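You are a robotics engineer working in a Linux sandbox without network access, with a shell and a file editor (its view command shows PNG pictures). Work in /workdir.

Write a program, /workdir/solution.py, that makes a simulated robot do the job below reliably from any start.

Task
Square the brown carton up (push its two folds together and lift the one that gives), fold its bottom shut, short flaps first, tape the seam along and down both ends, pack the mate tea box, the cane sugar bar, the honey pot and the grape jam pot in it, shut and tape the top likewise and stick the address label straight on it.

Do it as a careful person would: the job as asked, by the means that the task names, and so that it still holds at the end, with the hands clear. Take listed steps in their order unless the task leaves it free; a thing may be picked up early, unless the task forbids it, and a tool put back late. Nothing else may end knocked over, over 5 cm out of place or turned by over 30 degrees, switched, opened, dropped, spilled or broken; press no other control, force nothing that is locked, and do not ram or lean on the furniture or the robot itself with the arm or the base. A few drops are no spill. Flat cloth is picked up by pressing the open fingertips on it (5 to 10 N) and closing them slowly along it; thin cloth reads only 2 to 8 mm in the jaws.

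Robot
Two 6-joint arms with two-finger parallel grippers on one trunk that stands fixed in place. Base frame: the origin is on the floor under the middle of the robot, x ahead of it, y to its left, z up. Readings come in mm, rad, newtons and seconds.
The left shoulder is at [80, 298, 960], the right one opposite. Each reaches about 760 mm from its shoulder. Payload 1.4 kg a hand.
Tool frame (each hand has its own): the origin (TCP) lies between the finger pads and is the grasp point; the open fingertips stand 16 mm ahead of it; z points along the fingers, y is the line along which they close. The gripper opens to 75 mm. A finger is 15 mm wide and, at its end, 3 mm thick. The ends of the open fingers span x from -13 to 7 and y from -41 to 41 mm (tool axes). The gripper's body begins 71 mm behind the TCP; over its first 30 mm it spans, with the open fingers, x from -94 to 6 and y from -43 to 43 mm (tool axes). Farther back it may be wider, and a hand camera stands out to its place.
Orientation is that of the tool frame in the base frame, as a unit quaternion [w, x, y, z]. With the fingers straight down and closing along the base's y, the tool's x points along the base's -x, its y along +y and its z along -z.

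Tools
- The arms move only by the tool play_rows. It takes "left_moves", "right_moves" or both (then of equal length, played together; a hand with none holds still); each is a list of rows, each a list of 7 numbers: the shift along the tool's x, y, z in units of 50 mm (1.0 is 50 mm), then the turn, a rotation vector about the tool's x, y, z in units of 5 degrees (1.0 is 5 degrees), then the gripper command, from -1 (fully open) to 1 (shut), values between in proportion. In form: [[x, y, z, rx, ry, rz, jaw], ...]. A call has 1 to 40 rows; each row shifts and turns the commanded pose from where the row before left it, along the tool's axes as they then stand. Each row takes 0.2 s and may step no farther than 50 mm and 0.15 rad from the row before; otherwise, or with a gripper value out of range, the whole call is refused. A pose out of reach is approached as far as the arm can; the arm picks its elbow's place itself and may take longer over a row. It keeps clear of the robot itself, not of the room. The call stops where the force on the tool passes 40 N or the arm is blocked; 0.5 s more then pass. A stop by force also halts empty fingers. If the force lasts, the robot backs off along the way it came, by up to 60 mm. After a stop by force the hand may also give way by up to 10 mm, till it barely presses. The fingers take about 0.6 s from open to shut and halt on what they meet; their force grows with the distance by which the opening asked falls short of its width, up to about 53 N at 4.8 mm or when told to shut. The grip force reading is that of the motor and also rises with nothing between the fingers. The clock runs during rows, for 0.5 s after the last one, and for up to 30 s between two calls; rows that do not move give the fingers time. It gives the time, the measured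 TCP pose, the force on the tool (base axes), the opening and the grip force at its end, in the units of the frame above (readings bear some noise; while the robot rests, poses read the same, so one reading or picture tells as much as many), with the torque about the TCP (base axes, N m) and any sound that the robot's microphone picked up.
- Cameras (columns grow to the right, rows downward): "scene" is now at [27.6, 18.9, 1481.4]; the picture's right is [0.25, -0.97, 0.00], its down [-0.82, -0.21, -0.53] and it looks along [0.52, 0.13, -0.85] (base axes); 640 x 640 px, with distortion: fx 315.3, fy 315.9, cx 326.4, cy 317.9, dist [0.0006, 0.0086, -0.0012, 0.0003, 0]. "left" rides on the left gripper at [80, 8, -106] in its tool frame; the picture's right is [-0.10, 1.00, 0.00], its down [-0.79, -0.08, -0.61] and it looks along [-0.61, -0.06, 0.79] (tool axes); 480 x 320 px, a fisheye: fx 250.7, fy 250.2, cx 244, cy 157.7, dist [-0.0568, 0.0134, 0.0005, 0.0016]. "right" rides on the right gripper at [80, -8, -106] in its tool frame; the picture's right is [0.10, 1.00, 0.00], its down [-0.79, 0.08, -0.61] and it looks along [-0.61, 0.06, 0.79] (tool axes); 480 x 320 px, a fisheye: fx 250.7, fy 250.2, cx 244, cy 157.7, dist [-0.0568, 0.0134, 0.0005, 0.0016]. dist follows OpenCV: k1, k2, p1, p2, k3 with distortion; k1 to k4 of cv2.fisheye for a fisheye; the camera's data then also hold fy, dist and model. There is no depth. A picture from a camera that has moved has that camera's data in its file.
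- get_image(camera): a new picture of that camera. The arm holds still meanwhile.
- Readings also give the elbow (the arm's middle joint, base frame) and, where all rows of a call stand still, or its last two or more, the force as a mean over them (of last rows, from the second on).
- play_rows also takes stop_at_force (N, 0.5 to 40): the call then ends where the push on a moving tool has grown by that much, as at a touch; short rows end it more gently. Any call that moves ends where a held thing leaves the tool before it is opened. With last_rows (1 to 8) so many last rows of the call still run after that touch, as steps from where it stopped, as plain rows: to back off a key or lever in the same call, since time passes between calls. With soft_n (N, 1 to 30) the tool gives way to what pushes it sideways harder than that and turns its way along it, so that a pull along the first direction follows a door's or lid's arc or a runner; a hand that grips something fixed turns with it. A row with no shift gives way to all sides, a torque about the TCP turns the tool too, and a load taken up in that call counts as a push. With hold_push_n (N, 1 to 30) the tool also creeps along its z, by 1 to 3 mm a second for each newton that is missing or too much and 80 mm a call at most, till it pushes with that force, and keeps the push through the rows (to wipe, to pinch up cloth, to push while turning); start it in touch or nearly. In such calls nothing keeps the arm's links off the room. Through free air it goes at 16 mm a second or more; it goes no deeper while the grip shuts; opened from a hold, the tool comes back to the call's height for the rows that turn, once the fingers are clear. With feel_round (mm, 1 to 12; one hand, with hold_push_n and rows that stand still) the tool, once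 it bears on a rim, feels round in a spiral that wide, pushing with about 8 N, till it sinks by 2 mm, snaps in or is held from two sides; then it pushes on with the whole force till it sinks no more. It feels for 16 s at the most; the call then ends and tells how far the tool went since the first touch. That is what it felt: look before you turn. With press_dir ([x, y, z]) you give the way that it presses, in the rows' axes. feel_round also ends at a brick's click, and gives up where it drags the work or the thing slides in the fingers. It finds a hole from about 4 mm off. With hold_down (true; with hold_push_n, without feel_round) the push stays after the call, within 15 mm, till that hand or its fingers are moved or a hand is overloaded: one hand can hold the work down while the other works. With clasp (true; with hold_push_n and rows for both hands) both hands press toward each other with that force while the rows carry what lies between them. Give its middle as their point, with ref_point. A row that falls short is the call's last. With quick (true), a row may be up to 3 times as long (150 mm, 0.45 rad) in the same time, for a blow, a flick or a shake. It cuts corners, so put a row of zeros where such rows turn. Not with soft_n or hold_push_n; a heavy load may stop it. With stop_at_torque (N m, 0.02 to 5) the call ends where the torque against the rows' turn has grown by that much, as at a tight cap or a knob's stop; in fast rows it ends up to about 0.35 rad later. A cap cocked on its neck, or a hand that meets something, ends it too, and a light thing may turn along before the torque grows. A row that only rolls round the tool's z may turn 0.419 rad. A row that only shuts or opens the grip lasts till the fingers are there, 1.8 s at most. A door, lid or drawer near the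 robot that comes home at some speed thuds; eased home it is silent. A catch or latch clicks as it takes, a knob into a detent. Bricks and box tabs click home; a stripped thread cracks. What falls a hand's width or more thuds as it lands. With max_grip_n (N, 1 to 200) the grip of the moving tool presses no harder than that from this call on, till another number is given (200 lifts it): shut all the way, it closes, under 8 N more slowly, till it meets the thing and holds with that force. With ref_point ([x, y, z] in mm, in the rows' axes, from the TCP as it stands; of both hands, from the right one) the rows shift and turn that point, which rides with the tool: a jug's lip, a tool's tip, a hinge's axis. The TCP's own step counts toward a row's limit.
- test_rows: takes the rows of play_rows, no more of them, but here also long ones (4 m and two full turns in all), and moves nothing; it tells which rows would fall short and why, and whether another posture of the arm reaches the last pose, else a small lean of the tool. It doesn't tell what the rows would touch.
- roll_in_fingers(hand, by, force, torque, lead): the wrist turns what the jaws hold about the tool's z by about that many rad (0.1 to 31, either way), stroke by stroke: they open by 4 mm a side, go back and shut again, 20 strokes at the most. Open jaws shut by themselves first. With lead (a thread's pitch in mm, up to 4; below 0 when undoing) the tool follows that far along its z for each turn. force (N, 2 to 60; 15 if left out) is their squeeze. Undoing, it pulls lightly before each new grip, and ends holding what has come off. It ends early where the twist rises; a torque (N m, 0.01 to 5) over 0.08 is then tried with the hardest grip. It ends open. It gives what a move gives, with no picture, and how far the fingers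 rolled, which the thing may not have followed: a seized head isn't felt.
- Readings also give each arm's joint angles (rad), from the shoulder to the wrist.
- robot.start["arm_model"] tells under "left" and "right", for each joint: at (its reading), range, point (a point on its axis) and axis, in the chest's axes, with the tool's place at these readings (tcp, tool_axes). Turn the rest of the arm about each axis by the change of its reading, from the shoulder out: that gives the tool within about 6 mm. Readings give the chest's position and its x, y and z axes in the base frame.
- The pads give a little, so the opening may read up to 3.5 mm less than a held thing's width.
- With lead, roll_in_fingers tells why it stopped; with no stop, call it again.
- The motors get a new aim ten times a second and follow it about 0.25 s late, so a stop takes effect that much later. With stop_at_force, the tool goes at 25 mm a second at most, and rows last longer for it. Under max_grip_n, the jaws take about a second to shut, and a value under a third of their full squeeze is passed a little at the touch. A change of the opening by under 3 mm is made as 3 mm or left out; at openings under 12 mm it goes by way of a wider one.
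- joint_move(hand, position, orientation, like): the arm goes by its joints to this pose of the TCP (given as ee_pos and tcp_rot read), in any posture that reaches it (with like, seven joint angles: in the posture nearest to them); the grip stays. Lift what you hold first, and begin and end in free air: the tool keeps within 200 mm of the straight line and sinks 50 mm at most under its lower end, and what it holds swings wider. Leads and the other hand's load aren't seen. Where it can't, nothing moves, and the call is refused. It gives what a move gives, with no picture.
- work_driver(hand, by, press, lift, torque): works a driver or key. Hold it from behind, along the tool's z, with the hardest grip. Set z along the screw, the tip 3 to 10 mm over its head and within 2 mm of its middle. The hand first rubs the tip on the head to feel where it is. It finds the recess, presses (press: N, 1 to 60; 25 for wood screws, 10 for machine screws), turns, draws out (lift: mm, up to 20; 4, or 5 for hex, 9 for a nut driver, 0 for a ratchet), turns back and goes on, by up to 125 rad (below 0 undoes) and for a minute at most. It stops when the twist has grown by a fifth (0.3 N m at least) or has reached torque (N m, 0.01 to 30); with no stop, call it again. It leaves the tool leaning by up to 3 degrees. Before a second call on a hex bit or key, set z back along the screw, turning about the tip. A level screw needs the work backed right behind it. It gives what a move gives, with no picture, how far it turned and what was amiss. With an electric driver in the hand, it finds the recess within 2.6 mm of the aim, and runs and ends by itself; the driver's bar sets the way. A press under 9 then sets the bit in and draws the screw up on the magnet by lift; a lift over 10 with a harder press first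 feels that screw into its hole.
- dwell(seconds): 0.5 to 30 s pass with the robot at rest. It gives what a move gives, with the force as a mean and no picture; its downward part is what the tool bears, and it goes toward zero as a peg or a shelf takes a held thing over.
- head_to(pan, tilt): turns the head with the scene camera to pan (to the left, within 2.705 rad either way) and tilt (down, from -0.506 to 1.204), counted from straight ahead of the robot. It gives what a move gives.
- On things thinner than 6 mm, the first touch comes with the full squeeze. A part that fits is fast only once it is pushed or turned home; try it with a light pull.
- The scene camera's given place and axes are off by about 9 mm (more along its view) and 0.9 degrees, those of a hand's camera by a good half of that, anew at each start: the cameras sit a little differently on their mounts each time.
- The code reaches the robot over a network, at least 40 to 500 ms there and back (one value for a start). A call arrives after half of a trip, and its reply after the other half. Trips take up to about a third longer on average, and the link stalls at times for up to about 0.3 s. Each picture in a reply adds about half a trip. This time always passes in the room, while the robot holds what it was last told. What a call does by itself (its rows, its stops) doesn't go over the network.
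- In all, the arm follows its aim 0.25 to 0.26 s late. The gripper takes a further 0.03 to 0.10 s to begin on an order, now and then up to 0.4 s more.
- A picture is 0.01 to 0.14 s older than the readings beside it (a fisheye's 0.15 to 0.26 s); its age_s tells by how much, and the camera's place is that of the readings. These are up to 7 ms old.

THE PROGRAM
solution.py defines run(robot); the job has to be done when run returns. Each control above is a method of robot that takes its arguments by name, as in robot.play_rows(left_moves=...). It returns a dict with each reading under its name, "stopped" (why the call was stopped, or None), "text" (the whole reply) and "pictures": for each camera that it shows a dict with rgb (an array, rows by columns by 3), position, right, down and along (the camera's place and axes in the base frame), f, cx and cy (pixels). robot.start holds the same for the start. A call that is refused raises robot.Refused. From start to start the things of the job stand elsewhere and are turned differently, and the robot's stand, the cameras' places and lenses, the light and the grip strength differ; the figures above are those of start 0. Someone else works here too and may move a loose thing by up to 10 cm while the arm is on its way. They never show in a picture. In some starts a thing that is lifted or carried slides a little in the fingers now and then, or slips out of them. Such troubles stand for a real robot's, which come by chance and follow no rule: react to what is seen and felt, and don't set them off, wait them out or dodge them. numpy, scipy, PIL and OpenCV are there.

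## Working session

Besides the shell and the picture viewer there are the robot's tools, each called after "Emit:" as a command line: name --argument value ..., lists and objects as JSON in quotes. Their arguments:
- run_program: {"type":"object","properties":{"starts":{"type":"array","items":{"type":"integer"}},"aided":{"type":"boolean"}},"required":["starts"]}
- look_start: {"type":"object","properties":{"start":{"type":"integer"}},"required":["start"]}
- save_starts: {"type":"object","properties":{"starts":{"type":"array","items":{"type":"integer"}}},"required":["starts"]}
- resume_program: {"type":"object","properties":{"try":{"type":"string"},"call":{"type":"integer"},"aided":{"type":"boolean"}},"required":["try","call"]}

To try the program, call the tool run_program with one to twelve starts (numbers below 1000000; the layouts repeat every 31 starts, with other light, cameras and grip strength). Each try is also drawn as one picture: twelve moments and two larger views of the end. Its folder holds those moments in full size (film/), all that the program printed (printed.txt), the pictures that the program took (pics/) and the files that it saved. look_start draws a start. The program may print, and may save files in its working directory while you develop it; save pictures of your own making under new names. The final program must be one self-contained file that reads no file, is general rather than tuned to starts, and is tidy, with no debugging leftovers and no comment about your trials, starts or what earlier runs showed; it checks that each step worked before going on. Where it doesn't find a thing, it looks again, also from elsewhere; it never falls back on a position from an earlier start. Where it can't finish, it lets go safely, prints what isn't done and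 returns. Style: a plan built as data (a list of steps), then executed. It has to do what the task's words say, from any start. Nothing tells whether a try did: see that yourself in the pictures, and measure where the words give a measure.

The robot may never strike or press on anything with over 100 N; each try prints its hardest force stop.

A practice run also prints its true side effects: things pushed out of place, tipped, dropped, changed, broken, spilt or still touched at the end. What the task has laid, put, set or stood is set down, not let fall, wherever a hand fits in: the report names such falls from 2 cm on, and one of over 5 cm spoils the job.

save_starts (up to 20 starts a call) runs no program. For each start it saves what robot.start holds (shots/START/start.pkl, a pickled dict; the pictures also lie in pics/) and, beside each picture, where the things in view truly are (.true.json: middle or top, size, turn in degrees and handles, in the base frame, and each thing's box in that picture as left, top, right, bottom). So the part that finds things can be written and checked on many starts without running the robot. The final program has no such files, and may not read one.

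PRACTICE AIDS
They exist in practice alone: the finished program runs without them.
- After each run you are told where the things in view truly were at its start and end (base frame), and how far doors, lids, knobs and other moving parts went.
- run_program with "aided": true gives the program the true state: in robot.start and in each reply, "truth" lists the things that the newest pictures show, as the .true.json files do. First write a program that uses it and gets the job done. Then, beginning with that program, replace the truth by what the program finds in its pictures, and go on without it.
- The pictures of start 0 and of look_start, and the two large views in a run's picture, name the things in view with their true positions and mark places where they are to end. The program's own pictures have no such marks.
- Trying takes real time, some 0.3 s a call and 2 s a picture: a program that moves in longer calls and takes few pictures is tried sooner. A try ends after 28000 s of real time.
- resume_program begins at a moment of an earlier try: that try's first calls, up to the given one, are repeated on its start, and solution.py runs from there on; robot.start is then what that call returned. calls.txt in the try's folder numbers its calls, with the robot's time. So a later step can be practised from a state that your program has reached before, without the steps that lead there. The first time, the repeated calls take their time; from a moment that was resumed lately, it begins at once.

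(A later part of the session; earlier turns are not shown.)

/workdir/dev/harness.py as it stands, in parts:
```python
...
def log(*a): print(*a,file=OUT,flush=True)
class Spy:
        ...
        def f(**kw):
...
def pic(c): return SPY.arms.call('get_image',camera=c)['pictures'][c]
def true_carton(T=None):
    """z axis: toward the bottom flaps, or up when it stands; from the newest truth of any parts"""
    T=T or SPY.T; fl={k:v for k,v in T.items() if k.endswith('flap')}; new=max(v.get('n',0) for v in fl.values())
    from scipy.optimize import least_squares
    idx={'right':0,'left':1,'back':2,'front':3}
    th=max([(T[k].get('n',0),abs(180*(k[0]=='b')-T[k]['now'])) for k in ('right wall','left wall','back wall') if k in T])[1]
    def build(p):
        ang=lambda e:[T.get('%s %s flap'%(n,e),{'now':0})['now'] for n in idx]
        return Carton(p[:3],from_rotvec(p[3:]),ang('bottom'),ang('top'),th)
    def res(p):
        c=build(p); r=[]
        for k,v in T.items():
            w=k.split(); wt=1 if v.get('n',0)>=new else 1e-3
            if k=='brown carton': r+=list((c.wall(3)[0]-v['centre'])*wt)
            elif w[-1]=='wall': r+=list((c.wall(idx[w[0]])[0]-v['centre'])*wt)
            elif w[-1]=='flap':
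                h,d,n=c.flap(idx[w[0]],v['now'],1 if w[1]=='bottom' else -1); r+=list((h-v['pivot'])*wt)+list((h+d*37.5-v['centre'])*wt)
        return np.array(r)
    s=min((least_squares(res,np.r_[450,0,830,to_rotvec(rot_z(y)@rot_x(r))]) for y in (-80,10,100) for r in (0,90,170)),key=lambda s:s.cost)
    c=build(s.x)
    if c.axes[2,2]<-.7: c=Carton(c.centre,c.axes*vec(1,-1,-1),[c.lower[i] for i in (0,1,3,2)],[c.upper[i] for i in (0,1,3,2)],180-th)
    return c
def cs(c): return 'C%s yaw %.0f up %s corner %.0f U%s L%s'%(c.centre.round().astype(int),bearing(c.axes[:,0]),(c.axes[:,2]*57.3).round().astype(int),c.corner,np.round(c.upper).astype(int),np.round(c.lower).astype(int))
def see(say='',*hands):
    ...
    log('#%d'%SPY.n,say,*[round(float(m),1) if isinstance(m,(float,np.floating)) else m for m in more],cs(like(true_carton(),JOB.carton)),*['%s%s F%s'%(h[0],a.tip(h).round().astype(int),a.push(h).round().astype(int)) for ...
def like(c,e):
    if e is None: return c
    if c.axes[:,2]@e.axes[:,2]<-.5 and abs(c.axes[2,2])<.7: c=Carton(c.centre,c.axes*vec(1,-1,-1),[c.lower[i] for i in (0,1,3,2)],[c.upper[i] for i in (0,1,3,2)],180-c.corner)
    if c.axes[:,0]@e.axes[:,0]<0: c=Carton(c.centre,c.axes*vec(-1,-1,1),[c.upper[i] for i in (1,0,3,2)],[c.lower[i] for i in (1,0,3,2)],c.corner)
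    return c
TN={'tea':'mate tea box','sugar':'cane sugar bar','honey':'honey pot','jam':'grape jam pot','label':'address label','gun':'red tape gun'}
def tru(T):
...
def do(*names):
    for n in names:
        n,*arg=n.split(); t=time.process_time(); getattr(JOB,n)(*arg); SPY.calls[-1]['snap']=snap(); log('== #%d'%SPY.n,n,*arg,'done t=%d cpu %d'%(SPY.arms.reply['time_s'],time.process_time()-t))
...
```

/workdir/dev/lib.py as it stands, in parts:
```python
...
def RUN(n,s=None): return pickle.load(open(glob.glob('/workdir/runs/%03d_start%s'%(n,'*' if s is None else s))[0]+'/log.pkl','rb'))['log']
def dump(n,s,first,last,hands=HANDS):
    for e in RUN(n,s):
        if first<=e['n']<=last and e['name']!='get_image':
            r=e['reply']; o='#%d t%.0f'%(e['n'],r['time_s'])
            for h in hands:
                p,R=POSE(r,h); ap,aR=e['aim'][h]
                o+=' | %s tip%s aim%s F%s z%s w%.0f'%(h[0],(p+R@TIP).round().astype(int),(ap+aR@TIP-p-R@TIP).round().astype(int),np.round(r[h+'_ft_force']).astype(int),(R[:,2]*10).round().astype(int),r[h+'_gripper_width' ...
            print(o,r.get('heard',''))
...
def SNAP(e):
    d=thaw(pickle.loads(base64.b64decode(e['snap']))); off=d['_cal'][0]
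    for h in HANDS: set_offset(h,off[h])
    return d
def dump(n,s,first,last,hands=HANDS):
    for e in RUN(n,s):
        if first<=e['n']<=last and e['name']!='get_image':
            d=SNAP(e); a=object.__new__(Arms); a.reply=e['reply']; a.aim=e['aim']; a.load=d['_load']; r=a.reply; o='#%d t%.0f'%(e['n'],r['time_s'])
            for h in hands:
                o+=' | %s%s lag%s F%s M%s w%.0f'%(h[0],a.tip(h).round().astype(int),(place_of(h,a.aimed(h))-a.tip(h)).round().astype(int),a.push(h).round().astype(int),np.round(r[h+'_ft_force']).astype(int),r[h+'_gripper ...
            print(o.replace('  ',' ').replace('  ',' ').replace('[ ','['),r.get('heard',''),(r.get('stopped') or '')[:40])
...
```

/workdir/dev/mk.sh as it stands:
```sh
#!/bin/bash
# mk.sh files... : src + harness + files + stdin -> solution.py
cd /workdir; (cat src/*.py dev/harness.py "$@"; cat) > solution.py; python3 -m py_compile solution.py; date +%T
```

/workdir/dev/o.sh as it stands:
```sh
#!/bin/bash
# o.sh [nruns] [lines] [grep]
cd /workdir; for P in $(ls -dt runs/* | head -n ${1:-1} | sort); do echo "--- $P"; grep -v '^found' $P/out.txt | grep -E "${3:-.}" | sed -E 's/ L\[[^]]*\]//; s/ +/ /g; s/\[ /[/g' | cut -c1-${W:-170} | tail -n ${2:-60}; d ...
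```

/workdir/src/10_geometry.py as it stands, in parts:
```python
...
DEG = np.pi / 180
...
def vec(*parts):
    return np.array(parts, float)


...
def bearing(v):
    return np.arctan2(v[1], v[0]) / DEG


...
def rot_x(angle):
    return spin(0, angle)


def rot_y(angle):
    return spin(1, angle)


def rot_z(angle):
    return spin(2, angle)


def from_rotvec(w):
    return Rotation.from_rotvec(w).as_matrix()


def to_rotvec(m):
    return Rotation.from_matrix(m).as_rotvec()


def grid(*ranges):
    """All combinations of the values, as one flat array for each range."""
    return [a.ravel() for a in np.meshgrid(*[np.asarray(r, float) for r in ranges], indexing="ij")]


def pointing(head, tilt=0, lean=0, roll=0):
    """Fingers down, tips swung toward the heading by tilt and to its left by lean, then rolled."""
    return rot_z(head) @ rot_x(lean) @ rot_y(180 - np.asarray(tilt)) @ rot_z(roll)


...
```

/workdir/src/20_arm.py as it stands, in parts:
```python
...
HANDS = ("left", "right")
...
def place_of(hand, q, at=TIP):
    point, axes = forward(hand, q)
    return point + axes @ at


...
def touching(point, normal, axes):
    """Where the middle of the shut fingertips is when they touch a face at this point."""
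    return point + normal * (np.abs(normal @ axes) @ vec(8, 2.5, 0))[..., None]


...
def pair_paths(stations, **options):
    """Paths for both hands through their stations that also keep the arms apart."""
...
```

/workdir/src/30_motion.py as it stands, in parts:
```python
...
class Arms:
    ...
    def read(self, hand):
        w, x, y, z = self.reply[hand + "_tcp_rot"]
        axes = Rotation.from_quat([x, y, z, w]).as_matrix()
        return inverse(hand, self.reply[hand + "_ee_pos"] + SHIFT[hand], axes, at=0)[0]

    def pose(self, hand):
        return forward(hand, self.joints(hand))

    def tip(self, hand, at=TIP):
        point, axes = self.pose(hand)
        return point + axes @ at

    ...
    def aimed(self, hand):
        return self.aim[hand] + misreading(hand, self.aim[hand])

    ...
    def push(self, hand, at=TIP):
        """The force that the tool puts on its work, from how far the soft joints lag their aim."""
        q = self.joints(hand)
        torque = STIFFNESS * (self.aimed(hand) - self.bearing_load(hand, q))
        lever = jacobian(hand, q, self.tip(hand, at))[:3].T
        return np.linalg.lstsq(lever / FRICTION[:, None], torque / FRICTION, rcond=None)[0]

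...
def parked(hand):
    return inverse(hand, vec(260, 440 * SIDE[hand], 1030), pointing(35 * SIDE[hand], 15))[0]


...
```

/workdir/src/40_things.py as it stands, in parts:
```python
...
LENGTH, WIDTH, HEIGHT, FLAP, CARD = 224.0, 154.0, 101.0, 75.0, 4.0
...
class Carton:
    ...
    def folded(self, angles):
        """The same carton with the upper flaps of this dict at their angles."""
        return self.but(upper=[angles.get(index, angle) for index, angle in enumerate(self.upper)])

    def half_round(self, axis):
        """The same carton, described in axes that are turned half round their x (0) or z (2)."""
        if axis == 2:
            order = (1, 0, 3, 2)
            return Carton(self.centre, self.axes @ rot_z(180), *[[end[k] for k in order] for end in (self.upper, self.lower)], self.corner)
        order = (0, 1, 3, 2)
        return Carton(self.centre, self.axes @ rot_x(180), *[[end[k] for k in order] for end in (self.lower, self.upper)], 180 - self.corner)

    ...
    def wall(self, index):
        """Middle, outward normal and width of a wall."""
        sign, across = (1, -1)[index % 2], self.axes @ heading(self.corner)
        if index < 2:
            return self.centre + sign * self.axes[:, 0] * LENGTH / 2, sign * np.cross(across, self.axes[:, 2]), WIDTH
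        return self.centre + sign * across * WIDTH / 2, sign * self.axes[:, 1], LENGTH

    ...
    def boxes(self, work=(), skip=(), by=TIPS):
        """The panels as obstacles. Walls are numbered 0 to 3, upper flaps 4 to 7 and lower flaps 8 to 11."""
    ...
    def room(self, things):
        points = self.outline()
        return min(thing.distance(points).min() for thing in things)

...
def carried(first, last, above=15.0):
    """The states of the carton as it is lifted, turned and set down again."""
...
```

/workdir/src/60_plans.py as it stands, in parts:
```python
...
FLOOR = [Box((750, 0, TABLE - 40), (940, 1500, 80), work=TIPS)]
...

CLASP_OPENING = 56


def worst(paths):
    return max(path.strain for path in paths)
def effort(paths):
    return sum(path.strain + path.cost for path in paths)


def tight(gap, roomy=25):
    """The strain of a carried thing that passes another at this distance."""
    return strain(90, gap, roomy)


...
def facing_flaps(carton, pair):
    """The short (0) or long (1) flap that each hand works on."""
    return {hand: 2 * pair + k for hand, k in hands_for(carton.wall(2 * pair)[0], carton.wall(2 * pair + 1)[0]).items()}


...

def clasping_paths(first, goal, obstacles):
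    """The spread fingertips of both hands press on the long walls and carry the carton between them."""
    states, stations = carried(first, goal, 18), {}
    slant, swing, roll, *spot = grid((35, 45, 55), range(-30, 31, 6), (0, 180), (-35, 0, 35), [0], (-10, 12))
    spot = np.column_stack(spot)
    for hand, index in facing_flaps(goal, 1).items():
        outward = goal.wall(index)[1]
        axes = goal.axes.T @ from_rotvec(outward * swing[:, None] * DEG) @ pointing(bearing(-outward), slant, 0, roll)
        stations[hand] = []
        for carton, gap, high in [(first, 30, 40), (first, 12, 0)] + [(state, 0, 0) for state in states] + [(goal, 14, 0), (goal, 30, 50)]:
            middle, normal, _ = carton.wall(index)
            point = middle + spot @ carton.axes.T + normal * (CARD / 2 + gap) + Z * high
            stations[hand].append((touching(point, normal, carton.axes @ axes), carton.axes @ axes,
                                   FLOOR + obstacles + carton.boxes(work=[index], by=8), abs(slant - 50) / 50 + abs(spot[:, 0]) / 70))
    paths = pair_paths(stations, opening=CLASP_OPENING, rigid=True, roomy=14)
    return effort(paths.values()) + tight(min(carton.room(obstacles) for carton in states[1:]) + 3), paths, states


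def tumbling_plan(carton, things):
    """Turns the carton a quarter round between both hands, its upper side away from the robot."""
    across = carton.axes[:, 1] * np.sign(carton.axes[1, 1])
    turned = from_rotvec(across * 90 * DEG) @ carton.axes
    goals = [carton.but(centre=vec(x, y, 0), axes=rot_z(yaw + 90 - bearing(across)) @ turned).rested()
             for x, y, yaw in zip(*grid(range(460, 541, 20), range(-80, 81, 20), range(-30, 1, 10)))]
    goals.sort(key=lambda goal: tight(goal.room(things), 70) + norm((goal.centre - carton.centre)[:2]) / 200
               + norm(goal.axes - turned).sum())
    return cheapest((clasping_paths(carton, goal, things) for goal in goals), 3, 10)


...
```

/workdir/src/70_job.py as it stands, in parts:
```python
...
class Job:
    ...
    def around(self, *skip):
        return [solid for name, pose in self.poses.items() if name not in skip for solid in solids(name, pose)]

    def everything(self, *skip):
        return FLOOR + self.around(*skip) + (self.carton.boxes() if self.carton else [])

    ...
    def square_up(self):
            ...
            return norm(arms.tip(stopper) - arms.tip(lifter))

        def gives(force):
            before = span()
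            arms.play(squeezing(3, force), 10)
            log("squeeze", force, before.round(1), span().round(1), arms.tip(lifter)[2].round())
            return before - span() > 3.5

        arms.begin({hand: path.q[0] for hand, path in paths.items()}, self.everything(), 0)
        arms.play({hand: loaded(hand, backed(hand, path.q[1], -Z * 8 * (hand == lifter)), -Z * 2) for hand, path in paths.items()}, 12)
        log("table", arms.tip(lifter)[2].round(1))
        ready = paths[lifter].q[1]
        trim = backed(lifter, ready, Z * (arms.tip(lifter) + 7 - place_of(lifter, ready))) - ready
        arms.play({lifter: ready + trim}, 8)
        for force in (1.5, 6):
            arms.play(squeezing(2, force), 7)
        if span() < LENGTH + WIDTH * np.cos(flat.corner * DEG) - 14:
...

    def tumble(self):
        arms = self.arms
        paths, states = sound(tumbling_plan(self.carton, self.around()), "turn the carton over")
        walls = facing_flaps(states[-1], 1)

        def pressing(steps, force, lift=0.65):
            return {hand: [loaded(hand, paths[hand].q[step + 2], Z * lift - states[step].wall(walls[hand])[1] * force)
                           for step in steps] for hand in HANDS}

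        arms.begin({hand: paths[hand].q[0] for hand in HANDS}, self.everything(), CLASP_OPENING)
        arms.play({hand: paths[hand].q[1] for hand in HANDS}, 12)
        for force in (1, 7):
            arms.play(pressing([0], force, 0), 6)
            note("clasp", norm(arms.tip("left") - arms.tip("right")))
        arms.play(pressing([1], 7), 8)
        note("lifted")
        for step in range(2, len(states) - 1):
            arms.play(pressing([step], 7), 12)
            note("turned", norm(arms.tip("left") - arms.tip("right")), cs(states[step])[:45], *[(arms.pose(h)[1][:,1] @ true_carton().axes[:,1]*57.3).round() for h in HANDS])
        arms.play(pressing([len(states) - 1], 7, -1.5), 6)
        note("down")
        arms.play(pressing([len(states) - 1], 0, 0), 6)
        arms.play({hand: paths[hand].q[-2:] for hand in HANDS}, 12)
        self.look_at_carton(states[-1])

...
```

View /workdir/v/a.png

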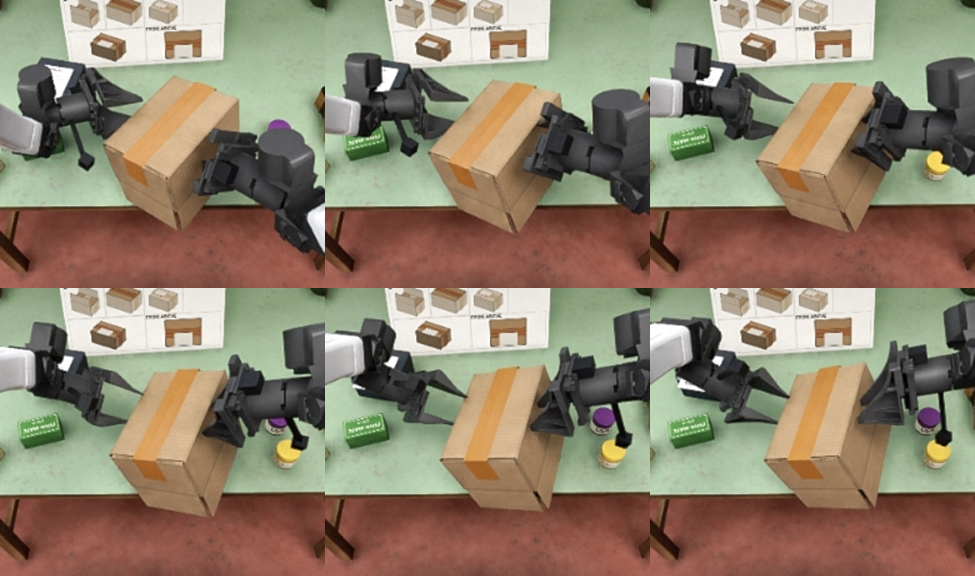

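```bash
cd /workdir; python3 - <<'EOF'
p='src/60_plans.py'; s=open(p).read()
i=s.index('def clasping_paths'); j=s.index('def tumbling_plan')
s=s[:i]+'''def clasping_paths(first, goal, obstacles):
    """The fingertips of both hands press on the long walls and carry the carton, which hangs between them as at its goal."""
    states, stations = carried(first, goal, 18), {}
    spot = vec(80 * goal.axes[2, 0], 0, 11 + 21 * goal.axes[2, 2])
    slant, swing, roll = grid((35, 45, 55, 65), range(-30, 31, 6), (0, 180))
    stops = [(first, 30, 40), (first, 12, 0)] + [(state, 0, 0) for state in states] + [(goal, 14, 0), (goal, 30, 40)]
    for hand, index in facing_flaps(goal, 1).items():
        outward = goal.wall(index)[1]
        stations[hand] = []
        for carton, gap, high in stops:
            middle, normal, _ = carton.wall(index)
            turn = from_rotvec(0.8 * to_rotvec(carton.axes @ goal.axes.T))
            axes = turn @ from_rotvec(outward * swing[:, None] * DEG) @ pointing(bearing(-outward), slant, 0, roll)
            point = middle + carton.axes @ spot + normal * (CARD / 2 + gap) + Z * high
            stations[hand].append((touching(point, normal, axes), axes, FLOOR + obstacles + carton.boxes(work=[index], by=8),
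                                   abs(slant - 55) / 50))
    paths = pair_paths(stations, rigid=True, roomy=14)
    return effort(paths.values()) + tight(min(carton.room(obstacles) for carton in states[1:]) + 3), paths, states


'''+s[j:]
s=s.replace('''CLASP_OPENING = 56


''','')
open(p,'w').write(s)
p='src/70_job.py'; s=open(p).read()
s=s.replace('self.everything(), CLASP_OPENING)','self.everything(), 0)')
s=s.replace(''', cs(states[step])[:45], *[(arms.pose(h)[1][:,1] @ true_carton().axes[:,1]*57.3).round() for h in HANDS])''',''', *[(arms.tip(h)-place_of(h,paths[h].q[step+2])).round() for h in HANDS])''')
open(p,'w').write(s)
EOF
cat > dev/_t.py <<'EOF'
from lib import *
e=RUN(76,9)[-1]; d=SNAP(e); th=around(d['poses']); c=d['carton'].folded(dict.fromkeys(range(4), 90)).half_round(0)
for k in range(2):
    t=time.time(); cost,paths,st=tumbling_plan(c,th); c=st[-1]
    print(cost,len(st),c.centre,c.axes.round(2).tolist(),time.time()-t)
    for h,p in paths.items(): print(h,p.strain,p.cost,p.picks[0],(p.q[[0,2,-3]]/DEG).round().tolist())
EOF
cd dev; OMP_NUM_THREADS=1 python3 _t.py
```

```text
34.17533641595371 9 [460.  -40.  856.7] [[0.0, -0.34, -0.94], [-0.0, -0.94, 0.34], [-1.0, 0.0, -0.0]] 6.080394506454468
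left 30.86586850718922 2.7663278521677195 29 [[0.0, 42.0, 130.0, -72.0, -69.0, -85.0], [-4.0, 51.0, 131.0, -83.0, -65.0, -87.0], [-12.0, 47.0, 63.0, 65.0, -46.0, -79.0]]
right 0.34107796726121653 0.20206208933555128 44 [[43.0, -18.0, 166.0, -32.0, -2.0, -47.0], [46.0, 4.0, 164.0, -52.0, -4.0, -46.0], [6.0, 22.0, 99.0, 48.0, 60.0, -42.0]]
1.745130714352202 9 [460.  -40.  792.5] [[-0.94, -0.34, -0.0], [0.34, -0.94, 0.0], [-0.0, 0.0, 1.0]] 1.1442465782165527
left 0.48234037555785647 0.3231985526345482 51 [[-5.0, 47.0, 118.0, -65.0, -70.0, -85.0], [-9.0, 55.0, 117.0, -74.0, -66.0, -87.0], [-11.0, 65.0, 63.0, 54.0, -56.0, -74.0]]
right 0.43369038840570384 0.5059013977540935 66 [[13.0, -6.0, 165.0, -46.0, 37.0, -59.0], [20.0, 14.0, 164.0, -67.0, 31.0, -56.0], [3.0, 33.0, 118.0, 6.0, 67.0, -33.0]]
```

```bash
cd /workdir; sed -i 's/from_rotvec(0.8 \* to_rotvec/from_rotvec(0.65 * to_rotvec/; s/paths = pair_paths(stations, rigid=True, roomy=14)/paths = pair_paths(stations, rigid=True, roomy=14, stride=50)/' src/60_plans.py; cd dev; OMP_NUM_THREADS=1 python3 _t.py; cd ..; dev/mk.sh dev/_r.py <<'EOF'
def main(a):
    do('turn_over')
EOF
```

```text
0.6908259442629212 9 [460.  -20.  856.7] [[0.0, -0.34, -0.94], [-0.0, -0.94, 0.34], [-1.0, 0.0, -0.0]] 1.5933103561401367
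left 0.2057885954391106 0.042419190419746074 47 [[0.0, 44.0, 122.0, -58.0, -78.0, -79.0], [-4.0, 52.0, 123.0, -72.0, -74.0, -84.0], [-8.0, 46.0, 74.0, 55.0, -58.0, -69.0]]
right 0.34107796726121653 0.10154019114284797 44 [[35.0, -20.0, 159.0, -17.0, 11.0, -41.0], [39.0, -2.0, 159.0, -36.0, 8.0, -39.0], [9.0, 21.0, 100.0, 43.0, 59.0, -36.0]]
1.66696122717592 9 [460.  -20.  792.5] [[-0.94, -0.34, -0.0], [0.34, -0.94, 0.0], [-0.0, 0.0, 1.0]] 1.6382606029510498
left 0.48384312632473353 0.3261836468666334 47 [[-2.0, 46.0, 118.0, -59.0, -73.0, -82.0], [-6.0, 54.0, 118.0, -70.0, -69.0, -85.0], [-8.0, 59.0, 76.0, 38.0, -58.0, -69.0]]
right 0.43369038840575724 0.4232440655787956 66 [[15.0, -6.0, 158.0, -33.0, 39.0, -50.0], [21.0, 10.0, 157.0, -51.0, 34.0, -46.0], [6.0, 33.0, 120.0, -2.0, 65.0, -26.0]]
11:11:10
```

Emit:
resume_program --try "076_start9" --call 262 --aided true

```text
start 9: the program ran to its end; ended at 769 s after 56 calls; force stops 0; side effects: none; picture: runs/079_start9/film.png
truly, at the start (base frame, mm): brown carton middle [511.0, 56.0, 742.0], turned -91.0 degrees; mate tea box middle [577.0, 256.0, 761.0], turned 130.0 degrees; brown carton inside top [467.0, 57.0, 818.0], turned -91.0 degrees; cane sugar bar middle [481.0, 406.0, 758.0], turned -27.0 degrees; honey pot middle [482.0, -279.0, 763.0], turned -140.0 degrees; grape jam pot middle [574.0, -274.0, 763.0], turned -95.0 degrees; address label middle [693.0, 267.0, 815.0], turned -103.0 degrees; brown carton back bottom flap middle [420.0, -92.0, 751.0], turned to 0.0 degrees (shut 90.0, open 0.0); brown carton front bottom flap middle [423.0, 58.0, 742.0], turned to 0.0 degrees (shut 90.0, open 0.0); brown carton left bottom flap middle [427.0, 93.0, 748.0], turned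 to 0.0 degrees (shut 90.0, open 0.0); brown carton back wall middle [509.0, -93.0, 751.0], turned to 178.0 degrees (shut 90.0, open 0.0); brown carton left wall middle [512.0, 92.0, 748.0], turned to 2.0 degrees (shut 90.0, open 0.0); brown carton back top flap middle [597.0, -95.0, 751.0], turned to 0.0 degrees (shut 90.0, open 0.0)
truly, at the end (base frame, mm): brown carton middle [609.0, -129.0, 792.0], turned 174.0 degrees; mate tea box middle [556.0, 285.0, 761.0], turned 106.0 degrees; cane sugar bar middle [481.0, 406.0, 758.0], turned -27.0 degrees; honey pot middle [482.0, -279.0, 763.0], turned -140.0 degrees; grape jam pot middle [574.0, -274.0, 763.0], turned -95.0 degrees; address label middle [693.0, 267.0, 815.0], turned -103.0 degrees; red tape gun middle [551.0, -476.0, 769.0], turned 50.0 degrees
truly, parts that move: brown carton back bottom flap turns from 90 (shut) to 0 (open) degrees: 0 at the start, 0 to 90.2 on the way, 90 at the end; brown carton front bottom flap turns from 90 (shut) to 0 (open) degrees: 0 at the start, 0 to 90.2 on the way, 90 at the end; brown carton left bottom flap turns from 90 (shut) to 0 (open) degrees: 0 at the start, 0 to 89.9 on the way, 89.7 at the end; brown carton back wall turns from 90 (shut) to 0 (open) degrees: 178 at the start, 90.1 to 178 on the way, 90.1 at the end; brown carton left wall turns from 90 (shut) to 0 (open) degrees: 2 at the start, 2 to 89.9 on the way, 89.9 at the end; brown carton back top flap turns from 90 (shut) to 0 (open) degrees: 0 at the start, -1 to 10.5 on the way, 1.5 at the end; brown carton left top flap turns from 90 (shut) to 0 (open) degrees: 0.3 at the start, -0 to 0.3 on the way, -0 at the end; brown carton right wall turns from 90 (shut) to 0 (open) degrees: 89.9 at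 the start, 89.9 to 89.9 on the way, 89.9 at the end
```

```bash
cd /workdir; W=230 dev/o.sh 1 70 | sed 's/corner 90 U.90 90 90 90.//'
```

```text
--- runs/079_start9
#267 clasp 162.7 C[467 -24 866] yaw -24 up [0 0 57]  l[426 86 858] F[0 -1 0] r[358 -62 862] F[4 3 -3] 
#269 clasp 159.7 C[467 -24 866] yaw -24 up [0 0 57]  l[424 85 858] F[-3 -6 -1] r[358 -60 862] F[4 7 -1] 
#271 lifted C[472 -21 874] yaw -21 up [4 -1 57]  l[424 85 873] F[-3 -6 0] r[359 -60 881] F[4 6 0] 
#273 turned 158.9 [-5. -1. -1.] [8. 3. 9.] C[472 -17 895] yaw -18 up [19 -6 54]  l[421 86 919] F[-3 -6 -1] r[364 -62 931] F[1 5 1] 
#275 turned 159.4 [-4. -1. -1.] [7. 3. 10.] C[466 -16 906] yaw -18 up [32 -10 46]  l[425 84 952] F[-3 -6 0] r[368 -65 967] F[2 6 0] 
#277 turned 130.1 [-16. -15. 1.] [9. 18. 25.] C[703 -30 793] yaw -3 up [0 0 57] corner 90 U[0 1 -1 1] l[420 67 976] F[-1 1 1] r[381 -55 1003] F[1 1 0] 
#279 turned 128.1 [-16. -14. 13.] [9. 19. 22.] C[703 -30 793] yaw -3 up [0 0 57] corner 90 U[0 1 -1 1] l[431 62 994] F[-2 0 -1] r[394 -60 1007] F[0 0 0] 
#281 turned 126.2 [-16. -17. 14.] [7. 18. 17.] C[703 -30 793] yaw -3 up [0 0 57] corner 90 U[0 1 -1 1] l[445 52 988] F[0 0 0] r[410 -69 994] F[0 0 0] 
#283 turned 126.1 [-15. -18. 14.] [4. 18. 17.] C[703 -30 793] yaw -3 up [0 0 57] corner 90 U[0 1 -1 1] l[463 44 968] F[-1 0 0] r[425 -76 972] F[0 -1 0] 
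#285 down C[703 -30 793] yaw -3 up [0 0 57] corner 90 U[0 1 -1 1] l[462 45 937] F[0 -1 0] r[428 -79 947] F[0 0 0] 
#290 LOOK 0.75 C[703 -41 857] yaw -37 up [-57 9 0] corner 90 U[0 0 0 0] ERR [0 -12 64] 147 -0 [-1 0 -1 1]
#295 clasp 161.8 C[703 -37 793] yaw -2 up [0 0 57] corner 90 U[0 1 0 1] l[681 47 859] F[0 -1 0] r[656 -113 860] F[1 1 0] 
#297 clasp 151.3 C[700 -38 793] yaw -3 up [0 0 57] corner 90 U[0 1 4 6] l[679 42 859] F[0 -6 0] r[659 -108 867] F[1 5 0] 
#299 lifted C[697 -40 794] yaw -2 up [0 -1 57] corner 90 U[0 1 4 10] l[674 38 863] F[0 -6 1] r[662 -107 889] F[0 5 0] 
#301 turned 132.3 [-10. -17. 9.] [4. 18. 16.] C[681 -42 793] yaw -3 up [0 0 57] corner 90 U[0 1 9 12] l[649 31 901] F[-1 -4 -1] r[636 -101 907] F[0 4 0] 
#303 turned 128.8 [-13. -18. 10.] [3. 20. 17.] C[675 -45 793] yaw 174 up [0 0 57] corner 90 U[1 0 10 10] l[623 30 910] F[0 -4 -1] r[610 -98 916] F[0 3 0] 
#305 turned 129.2 [-12. -17. 9.] [4. 21. 20.] C[656 -48 793] yaw -8 up [0 0 57] corner 90 U[0 1 10 10] l[602 30 908] F[-1 -3 -1] r[589 -99 919] F[0 3 0] 
#307 turned 128.0 [-8. -17. 17.] [10. 22. 30.] C[640 -49 793] yaw -8 up [0 0 57] corner 90 U[0 1 10 11] l[585 29 906] F[0 -4 -1] r[574 -98 918] F[0 3 -2] 
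#309 turned 131.3 [-7. -14. 18.] [19. 24. 47.] C[628 -49 793] yaw -7 up [0 0 57] corner 90 U[0 1 10 14] l[567 31 887] F[-1 -4 -1] r[563 -97 916] F[-1 3 -5] 
#311 turned 137.1 [-5. -10. 15.] [13. 21. 41.] C[617 -53 792] yaw -5 up [0 0 57] corner 90 U[0 1 6 24] l[550 33 857] F[-1 -5 -1] r[538 -101 884] F[-1 4 -5] 
#313 down C[617 -53 792] yaw -5 up [0 0 57] corner 90 U[0 1 2 27] l[549 35 835] F[-1 -5 -2] r[538 -102 876] F[1 6 -9] 
#318 LOOK 0.94 C[614 -52 792] yaw 174 up [0 0 57] corner 90 U[94 -7 6 0] ERR [-2 1 0] 0 -0 [93 -7 -6 -2]
== #318 turn_over done t=767 cpu 23
```

```bash
cd /workdir; python3 - <<'EOF'
import glob,cv2,numpy as np
fs=sorted(glob.glob('/workdir/runs/079_start9/pics/*scene.png')); print([f[-13:-10] for f in fs][-24:])
fs=[f for f in fs if int(f[-13:-10])>310]
h=[cv2.resize(cv2.imread(f)[220:400,230:430],None,fx=2.4,fy=2.4,interpolation=cv2.INTER_CUBIC) for f in fs[1:5]]
cv2.imwrite('/workdir/v/a.png',np.vstack([np.hstack(h[:2]),np.hstack(h[2:4])]))
EOF
cd dev; python3 -c "
from lib import *
dump(79,9,265,277)"
```

```text
['314', '319', '321', '323', '325', '327', '329', '331', '333', '335', '337', '342', '347', '349', '351', '353', '355', '357', '359', '361', '363', '365', '370']
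#265 t661 | l[433 99 858] lag[1 -1 -2] F[0 -1 0] M[0 1 1] w0 | r[352 -75 860] lag[0 -1 -4] F[5 3 -4] M[1 -1 3] w0  
#266 t662 | l[426 86 858] lag[0 -1 -1] F[0 -1 0] M[0 1 1] w0 | r[358 -62 862] lag[1 1 0] F[4 3 -3] M[-2 -3 1] w0  
#268 t666 | l[424 85 858] lag[-16 -11 -2] F[-3 -6 -1] M[2 6 0] w0 | r[358 -60 862] lag[8 24 30] F[4 7 -1] M[-2 -5 0] w0  
#270 t668 | l[424 85 873] lag[-15 -12 3] F[-3 -6 0] M[3 5 -2] w0 | r[359 -60 881] lag[8 25 33] F[4 6 0] M[-3 -7 -2] w0  
#272 t673 | l[421 86 919] lag[-14 -12 5] F[-3 -6 -1] M[2 5 -2] w0 | r[364 -62 931] lag[3 22 27] F[1 5 1] M[-2 -5 -1] w0  
#274 t677 | l[425 84 952] lag[-13 -13 8] F[-3 -6 0] M[5 6 -2] w0 | r[368 -65 967] lag[4 19 21] F[2 6 0] M[-4 -5 -1] w0  
#276 t681 | l[420 67 976] lag[0 -1 7] F[-1 1 1] M[0 0 -2] w0 | r[381 -55 1003] lag[1 2 1] F[1 1 0] M[0 -1 1] w0  
```

View /workdir/v/a.png

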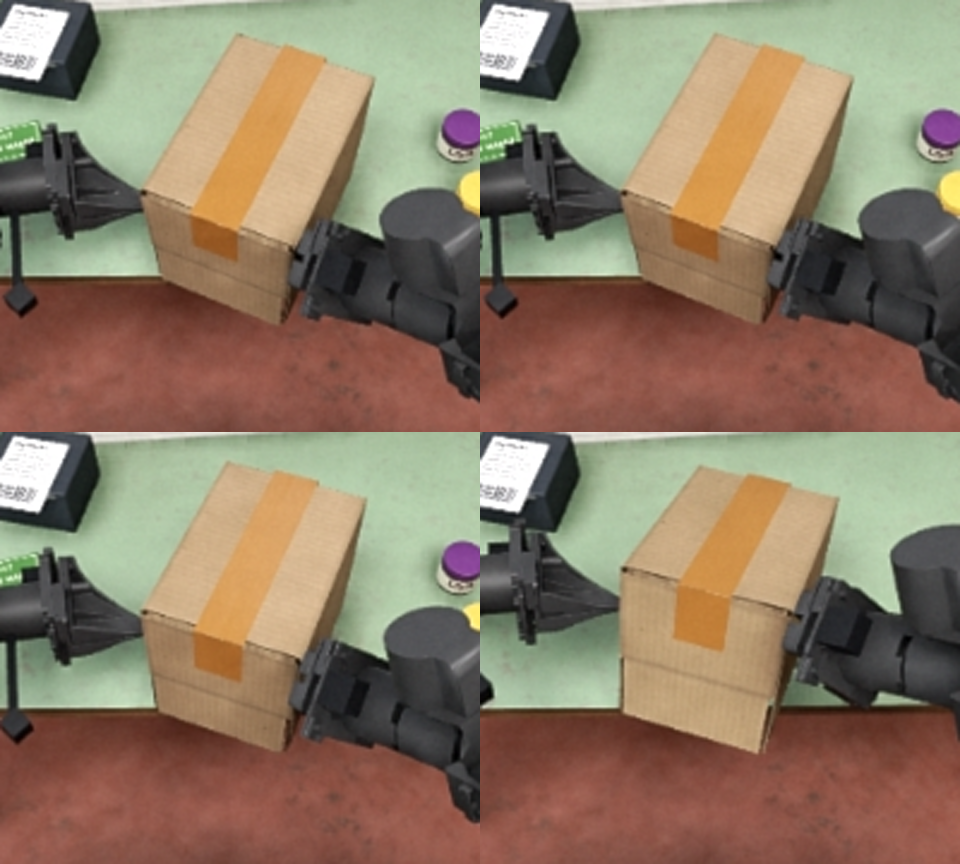

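```bash
cd /workdir; cat >> dev/harness.py <<'EOF'
def rel(say=''):
    pic('scene'); a=SPY.arms; c=like(true_carton(),JOB.carton)
    log('#%d'%SPY.n,say,cs(c).split('corner')[0],*['%s%s F%s'%(h[0],((a.tip(h)-c.centre)@c.axes).round().astype(int),(a.push(h)@c.axes).round().astype(int)) for h in HANDS if np.abs(a.aimed(h)-parked(h)).max()>.1],a.reply.get('heard',''))
EOF
python3 - <<'EOF'
import re
p='src/60_plans.py'; s=open(p).read()
s=s.replace('vec(80 * goal.axes[2, 0]','vec(62 * goal.axes[2, 0]').replace('range(-30, 31, 6), (0, 180))','range(-30, 31, 6), ROLLS)')
open(p,'w').write(s)
p='src/70_job.py'; s=open(p).read()
i=s.index('    def tumble'); t=s[i:]
t=re.sub(r'note\("(\w+)".*\)\n',r'rel("\1")\n',t)
open(p,'w').write(s[:i]+t)
EOF
dev/mk.sh dev/_r.py <<'EOF'
ROLLS=(180,)
def main(a):
    JOB.carton = JOB.carton.folded(dict.fromkeys(range(4), 90)).half_round(0)
    do('tumble')
EOF
cd dev; sed -i 's/^from lib import \*/import lib; lib.ROLLS=(180,)\nfrom lib import */' _t.py; OMP_NUM_THREADS=1 python3 _t.py
```

```text
11:16:50
328.21228907593206 9 [480.  -40.  856.7] [[0.0, -0.34, -0.94], [-0.0, -0.94, 0.34], [-1.0, 0.0, -0.0]] 4.091303110122681
left 0.1217655330432273 0.03295281144064043 23 [[-1.0, 46.0, 118.0, -57.0, -77.0, -81.0], [-5.0, 54.0, 119.0, -70.0, -74.0, -85.0], [-10.0, 52.0, 67.0, 52.0, -58.0, -72.0]]
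right 187.3198002548999 140.73777047654832 7 [[42.0, 12.0, 176.0, -79.0, -28.0, 110.0], [46.0, 35.0, 169.0, -95.0, -31.0, 111.0], [11.0, 5.0, 126.0, 21.0, 24.0, 123.0]]
185.53292905456732 9 [500.  -60.  792.5] [[-0.94, -0.34, -0.0], [0.34, -0.94, 0.0], [-0.0, 0.0, 1.0]] 5.050867080688477
left 0.483843126324764 0.3344971258598962 23 [[-4.0, 49.0, 112.0, -58.0, -70.0, -84.0], [-8.0, 56.0, 112.0, -67.0, -66.0, -86.0], [-12.0, 69.0, 56.0, 42.0, -58.0, -76.0]]
right 109.49330574886761 75.22128305351504 17 [[11.0, 15.0, 168.0, -75.0, 16.0, 103.0], [18.0, 34.0, 164.0, -90.0, 10.0, 106.0], [2.0, 29.0, 126.0, -0.0, 39.0, 118.0]]
```

```bash
cd /workdir; python3 - <<'EOF'
p='src/70_job.py'; s=open(p).read()
i=s.index('    def tumble'); t=s[i:]
t=t.replace(', 7)',', SQUEEZE)').replace(', 7, ',', SQUEEZE, ').replace('(1, SQUEEZE)','(1, SQUEEZE)')
open(p,'w').write(s[:i]+t)
EOF
dev/mk.sh dev/_r.py <<'EOF'
ROLLS=(0,180); SQUEEZE=11
def main(a):
    JOB.carton = JOB.carton.folded(dict.fromkeys(range(4), 90)).half_round(0)
    do('tumble')
EOF
```

```text
11:17:13
```

Emit:
resume_program --try "076_start9" --call 262 --aided true

```text
start 9: the program ran to its end; ended at 712 s after 28 calls; force stops 0; side effects: none; picture: runs/080_start9/film.png
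truly, at the start (base frame, mm): brown carton middle [511.0, 56.0, 742.0], turned -91.0 degrees; mate tea box middle [577.0, 256.0, 761.0], turned 130.0 degrees; brown carton inside top [467.0, 57.0, 818.0], turned -91.0 degrees; cane sugar bar middle [481.0, 406.0, 758.0], turned -27.0 degrees; honey pot middle [482.0, -279.0, 763.0], turned -140.0 degrees; grape jam pot middle [574.0, -274.0, 763.0], turned -95.0 degrees; address label middle [693.0, 267.0, 815.0], turned -103.0 degrees; brown carton back bottom flap middle [420.0, -92.0, 751.0], turned to 0.0 degrees (shut 90.0, open 0.0); brown carton front bottom flap middle [423.0, 58.0, 742.0], turned to 0.0 degrees (shut 90.0, open 0.0); brown carton left bottom flap middle [427.0, 93.0, 748.0], turned to 0.0 degrees (shut 90.0, open 0.0); brown carton back wall middle [509.0, -93.0, 751.0], turned to 178.0 degrees (shut 90.0, open 0.0); brown carton left wall middle [512.0, 92.0, 748.0], turned to 2.0 degrees (shut 90.0, open 0.0); brown carton back top flap middle [597.0, -95.0, 751.0], turned to 0.0 degrees (shut 90.0, open 0.0)
truly, at the end (base frame, mm): brown carton middle [431.0, -97.0, 853.0], turned 66.0 degrees; mate tea box middle [556.0, 285.0, 761.0], turned 106.0 degrees; brown carton inside top [502.0, -44.0, 854.0], turned 66.0 degrees; cane sugar bar middle [481.0, 406.0, 758.0], turned -27.0 degrees; honey pot middle [482.0, -279.0, 763.0], turned -140.0 degrees; grape jam pot middle [574.0, -274.0, 763.0], turned -95.0 degrees; address label middle [693.0, 267.0, 815.0], turned -103.0 degrees; red tape gun middle [551.0, -476.0, 769.0], turned 50.0 degrees; brown carton front top flap middle [349.0, -62.0, 853.0], turned to 1.2 degrees (shut 90.0, open 0.0); brown carton back top flap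 middle [408.0, 79.0, 854.0], turned to -0.4 degrees (shut 90.0, open 0.0)
truly, parts that move: brown carton back bottom flap turns from 90 (shut) to 0 (open) degrees: 0 at the start, 0 to 90.2 on the way, 90 at the end; brown carton front bottom flap turns from 90 (shut) to 0 (open) degrees: 0 at the start, 0 to 90.2 on the way, 90.1 at the end; brown carton left bottom flap turns from 90 (shut) to 0 (open) degrees: 0 at the start, 0 to 89.9 on the way, 89.8 at the end; brown carton back wall turns from 90 (shut) to 0 (open) degrees: 178 at the start, 90.1 to 178 on the way, 90.1 at the end; brown carton left wall turns from 90 (shut) to 0 (open) degrees: 2 at the start, 2 to 89.9 on the way, 89.9 at the end; brown carton back top flap turns from 90 (shut) to 0 (open) degrees: 0 at the start, -1 to 0 on the way, -0.4 at the end; brown carton left top flap turns from 90 (shut) to 0 (open) degrees: 0.3 at the start, 0.2 to 0.4 on the way, 0.4 at the end; brown carton right wall turns from 90 (shut) to 0 (open) degrees: 89.9 at the start, 89.9 to 89.9 on the way, 89.9 at the end
```

```bash
cd /workdir; W=230 dev/o.sh 1 70
```

```text
--- runs/080_start9
#267 clasp C[467 -24 866] yaw -24 up [0 0 57] l[-64 81 -8] F[0 0 0] r[-66 -79 -4] F[2 5 -3] 
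#269 clasp C[467 -24 866] yaw -24 up [0 0 57] l[-66 77 -8] F[0 -9 0] r[-66 -76 -2] F[1 11 0] 
#271 lifted C[472 -20 876] yaw -21 up [4 2 57] l[-66 77 -8] F[-1 -10 0] r[-68 -76 3] F[-1 8 1] 
#273 turned C[467 -10 916] yaw -16 up [-27 -35 -36] l[-65 -79 3] F[0 7 0] r[-73 77 -4] F[-1 -6 0] 
#275 turned C[420 -36 906] yaw -80 up [57 8 1] l[-66 78 0] F[0 -7 -1] r[-77 -76 -5] F[-1 7 -1] 
#277 turned C[416 -34 915] yaw -96 up [57 3 -4] l[-66 78 -1] F[0 -8 -1] r[-77 -75 -5] F[0 8 0] 
#279 turned C[429 -29 909] yaw -84 up [57 1 2] l[-67 78 -2] F[0 -9 0] r[-77 -75 0] F[0 9 0] 
#281 turned C[450 -41 871] yaw -99 up [57 -7 -1] l[-112 72 -19] F[3 -10 1] r[-107 -74 -18] F[2 10 0] 
#283 turned C[450 -37 871] yaw 48 up [52 -23 -4] l[112 -71 -18] F[-7 10 2] r[68 75 -11] F[0 -12 -1] 
#285 down C[448 -33 871] yaw 31 up [48 -31 -6] l[110 -72 -18] F[-10 10 3] r[44 77 -4] F[-1 -13 -1] 
#290 LOOK 0.96 C[457 -25 857] yaw -52 up [-52 23 0] corner 90 U[0 0 0 0] ERR [-3 1 3] -119 -0 [0 0 -1 0]
== #290 tumble done t=711 cpu 7
```

```bash
cd /workdir; python3 - <<'EOF'
p='dev/harness.py'; s=open(p).read()
s=s.replace("to_rotvec(rot_z(y)@rot_x(r))]) for y in (-80,10,100) for r in (0,90,170))","to_rotvec(rot_z(y)@r)]) for y in (-80,10,100,190) for r in (rot_x(0),rot_x(90),rot_x(170),rot_y(90),rot_y(-90)))")
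i=s.index('def like(c,e)'); j=s.index('TN={')
s=s[:i]+'''def like(c,e):
    if e is None: return c
    o=[c,c.half_round(0)]
    if max(c.upper+c.lower)>80 and max(e.upper+e.lower)>80 and min(max(e.upper),max(e.lower))<30: o=[k for k in o if (max(k.lower)>80)==(max(e.lower)>80)] or o
    return max(o+[k.half_round(2) for k in o],key=lambda k:(k.axes*e.axes).sum())
'''+s[j:]
s=s.replace("(c.centre.round().astype(int),bearing(c.axes[:,0]),","(c.centre.round().astype(int),bearing(c.axes[:,0]) if abs(c.axes[2,0])<.7 else bearing(c.axes[:,1])-90,")
open(p,'w').write(s)
p='src/60_plans.py'; s=open(p).read()
s=s.replace('ROLLS','(0, 180)')
open(p,'w').write(s)
EOF
sed -i 's/SQUEEZE/10/g' src/70_job.py
dev/mk.sh dev/_r.py <<'EOF'
def main(a):
    do('turn_over')
EOF
```

```text
11:21:49
```

Emit:
resume_program --try "076_start9" --call 262 --aided true

```text
start 9: the program ran to its end; ended at 725 s after 28 calls; force stops 0; side effects: none; picture: runs/081_start9/film.png
truly, at the start (base frame, mm): brown carton middle [511.0, 56.0, 742.0], turned -91.0 degrees; mate tea box middle [577.0, 256.0, 761.0], turned 130.0 degrees; brown carton inside top [467.0, 57.0, 818.0], turned -91.0 degrees; cane sugar bar middle [481.0, 406.0, 758.0], turned -27.0 degrees; honey pot middle [482.0, -279.0, 763.0], turned -140.0 degrees; grape jam pot middle [574.0, -274.0, 763.0], turned -95.0 degrees; address label middle [693.0, 267.0, 815.0], turned -103.0 degrees; brown carton back bottom flap middle [420.0, -92.0, 751.0], turned to 0.0 degrees (shut 90.0, open 0.0); brown carton front bottom flap middle [423.0, 58.0, 742.0], turned to 0.0 degrees (shut 90.0, open 0.0); brown carton left bottom flap middle [427.0, 93.0, 748.0], turned to 0.0 degrees (shut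 90.0, open 0.0); brown carton back wall middle [509.0, -93.0, 751.0], turned to 178.0 degrees (shut 90.0, open 0.0); brown carton left wall middle [512.0, 92.0, 748.0], turned to 2.0 degrees (shut 90.0, open 0.0); brown carton back top flap middle [597.0, -95.0, 751.0], turned to 0.0 degrees (shut 90.0, open 0.0)
truly, at the end (base frame, mm): mate tea box middle [556.0, 285.0, 761.0], turned 106.0 degrees; brown carton inside top [628.0, 111.0, 78.0], turned -39.0 degrees; cane sugar bar middle [481.0, 406.0, 758.0], turned -27.0 degrees; honey pot middle [482.0, -279.0, 763.0], turned -140.0 degrees; grape jam pot middle [574.0, -274.0, 763.0], turned -95.0 degrees; address label middle [693.0, 267.0, 815.0], turned -103.0 degrees; red tape gun middle [551.0, -476.0, 769.0], turned 50.0 degrees
truly, parts that move: brown carton back bottom flap turns from 90 (shut) to 0 (open) degrees: 0 at the start, 0 to 90.2 on the way, 90.1 at the end; brown carton front bottom flap turns from 90 (shut) to 0 (open) degrees: 0 at the start, 0 to 90.2 on the way, 90.1 at the end; brown carton left bottom flap turns from 90 (shut) to 0 (open) degrees: 0 at the start, 0 to 89.9 on the way, 89.8 at the end; brown carton back wall turns from 90 (shut) to 0 (open) degrees: 178 at the start, 90.1 to 178 on the way, 90.1 at the end; brown carton left wall turns from 90 (shut) to 0 (open) degrees: 2 at the start, 2 to 89.9 on the way, 89.9 at the end; brown carton back top flap turns from 90 (shut) to 0 (open) degrees: 0 at the start, -1 to 0 on the way, -0.4 at the end; brown carton left top flap turns from 90 (shut) to 0 (open) degrees: 0.3 at the start, 0.2 to 0.3 on the way, 0.2 at the end; brown carton right wall turns from 90 (shut) to 0 (open) degrees: 89.9 at the start, 89.9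 to 89.9 on the way, 89.9 at the end
CRASH
```

```bash
cd /workdir; W=230 dev/o.sh 1 70
```

```text
--- runs/081_start9
#267 clasp C[467 -24 866] yaw -25 up [0 0 -57] l[-65 -80 8] F[0 0 0] r[-66 79 3] F[2 -4 3] 
#269 clasp C[467 -24 866] yaw -24 up [0 0 -57] l[-66 -77 8] F[-1 8 1] r[-66 77 2] F[1 -10 1] 
#271 lifted C[471 -22 875] yaw -22 up [-4 1 -57] l[-66 -77 7] F[-1 8 -1] r[-69 77 -4] F[1 -9 0] 
#273 turned C[476 -11 909] yaw -16 up [-20 -14 -52] l[-65 -78 5] F[0 10 1] r[-73 75 0] F[0 -9 -1] 
#275 turned C[463 -20 922] yaw -25 up [-39 -22 -36] l[-65 -79 2] F[0 7 0] r[-72 76 -2] F[-1 -7 0] 
#277 turned C[424 -28 912] yaw -184 up [-57 1 -6] l[-66 -78 1] F[0 8 0] r[-72 75 -3] F[0 -8 0] 
#279 turned C[438 -17 859] yaw -170 up [-56 -10 3] l[-121 -66 8] F[0 0 1] r[-141 22 46] F[0 0 0] thud, thud, thud
#281 turned C[438 -17 858] yaw -170 up [-56 -10 3] l[-115 -58 -2] F[1 0 0] r[-128 29 37] F[-1 1 0] 
#283 turned C[438 -17 858] yaw -170 up [-56 -10 3] l[-97 -47 -16] F[1 1 0] r[-105 42 24] F[0 0 -1] 
#285 down C[438 -17 858] yaw -170 up [-56 -10 3] l[-71 -47 -15] F[1 0 0] r[-81 45 22] F[0 0 -1] 
#290 LOOK 0.98 C[234 68 857] yaw -180 up [-57 0 0] corner 90 U[0 0 0 0] ERR [-204 85 -1] -159 -0 [0 0 -1 0]
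CRASH Trouble('there is no room or reach to turn the carton over') [('do', 1824), ('turn_over', 1725), ('tumble', 1699), ('sound', 1261)]
```

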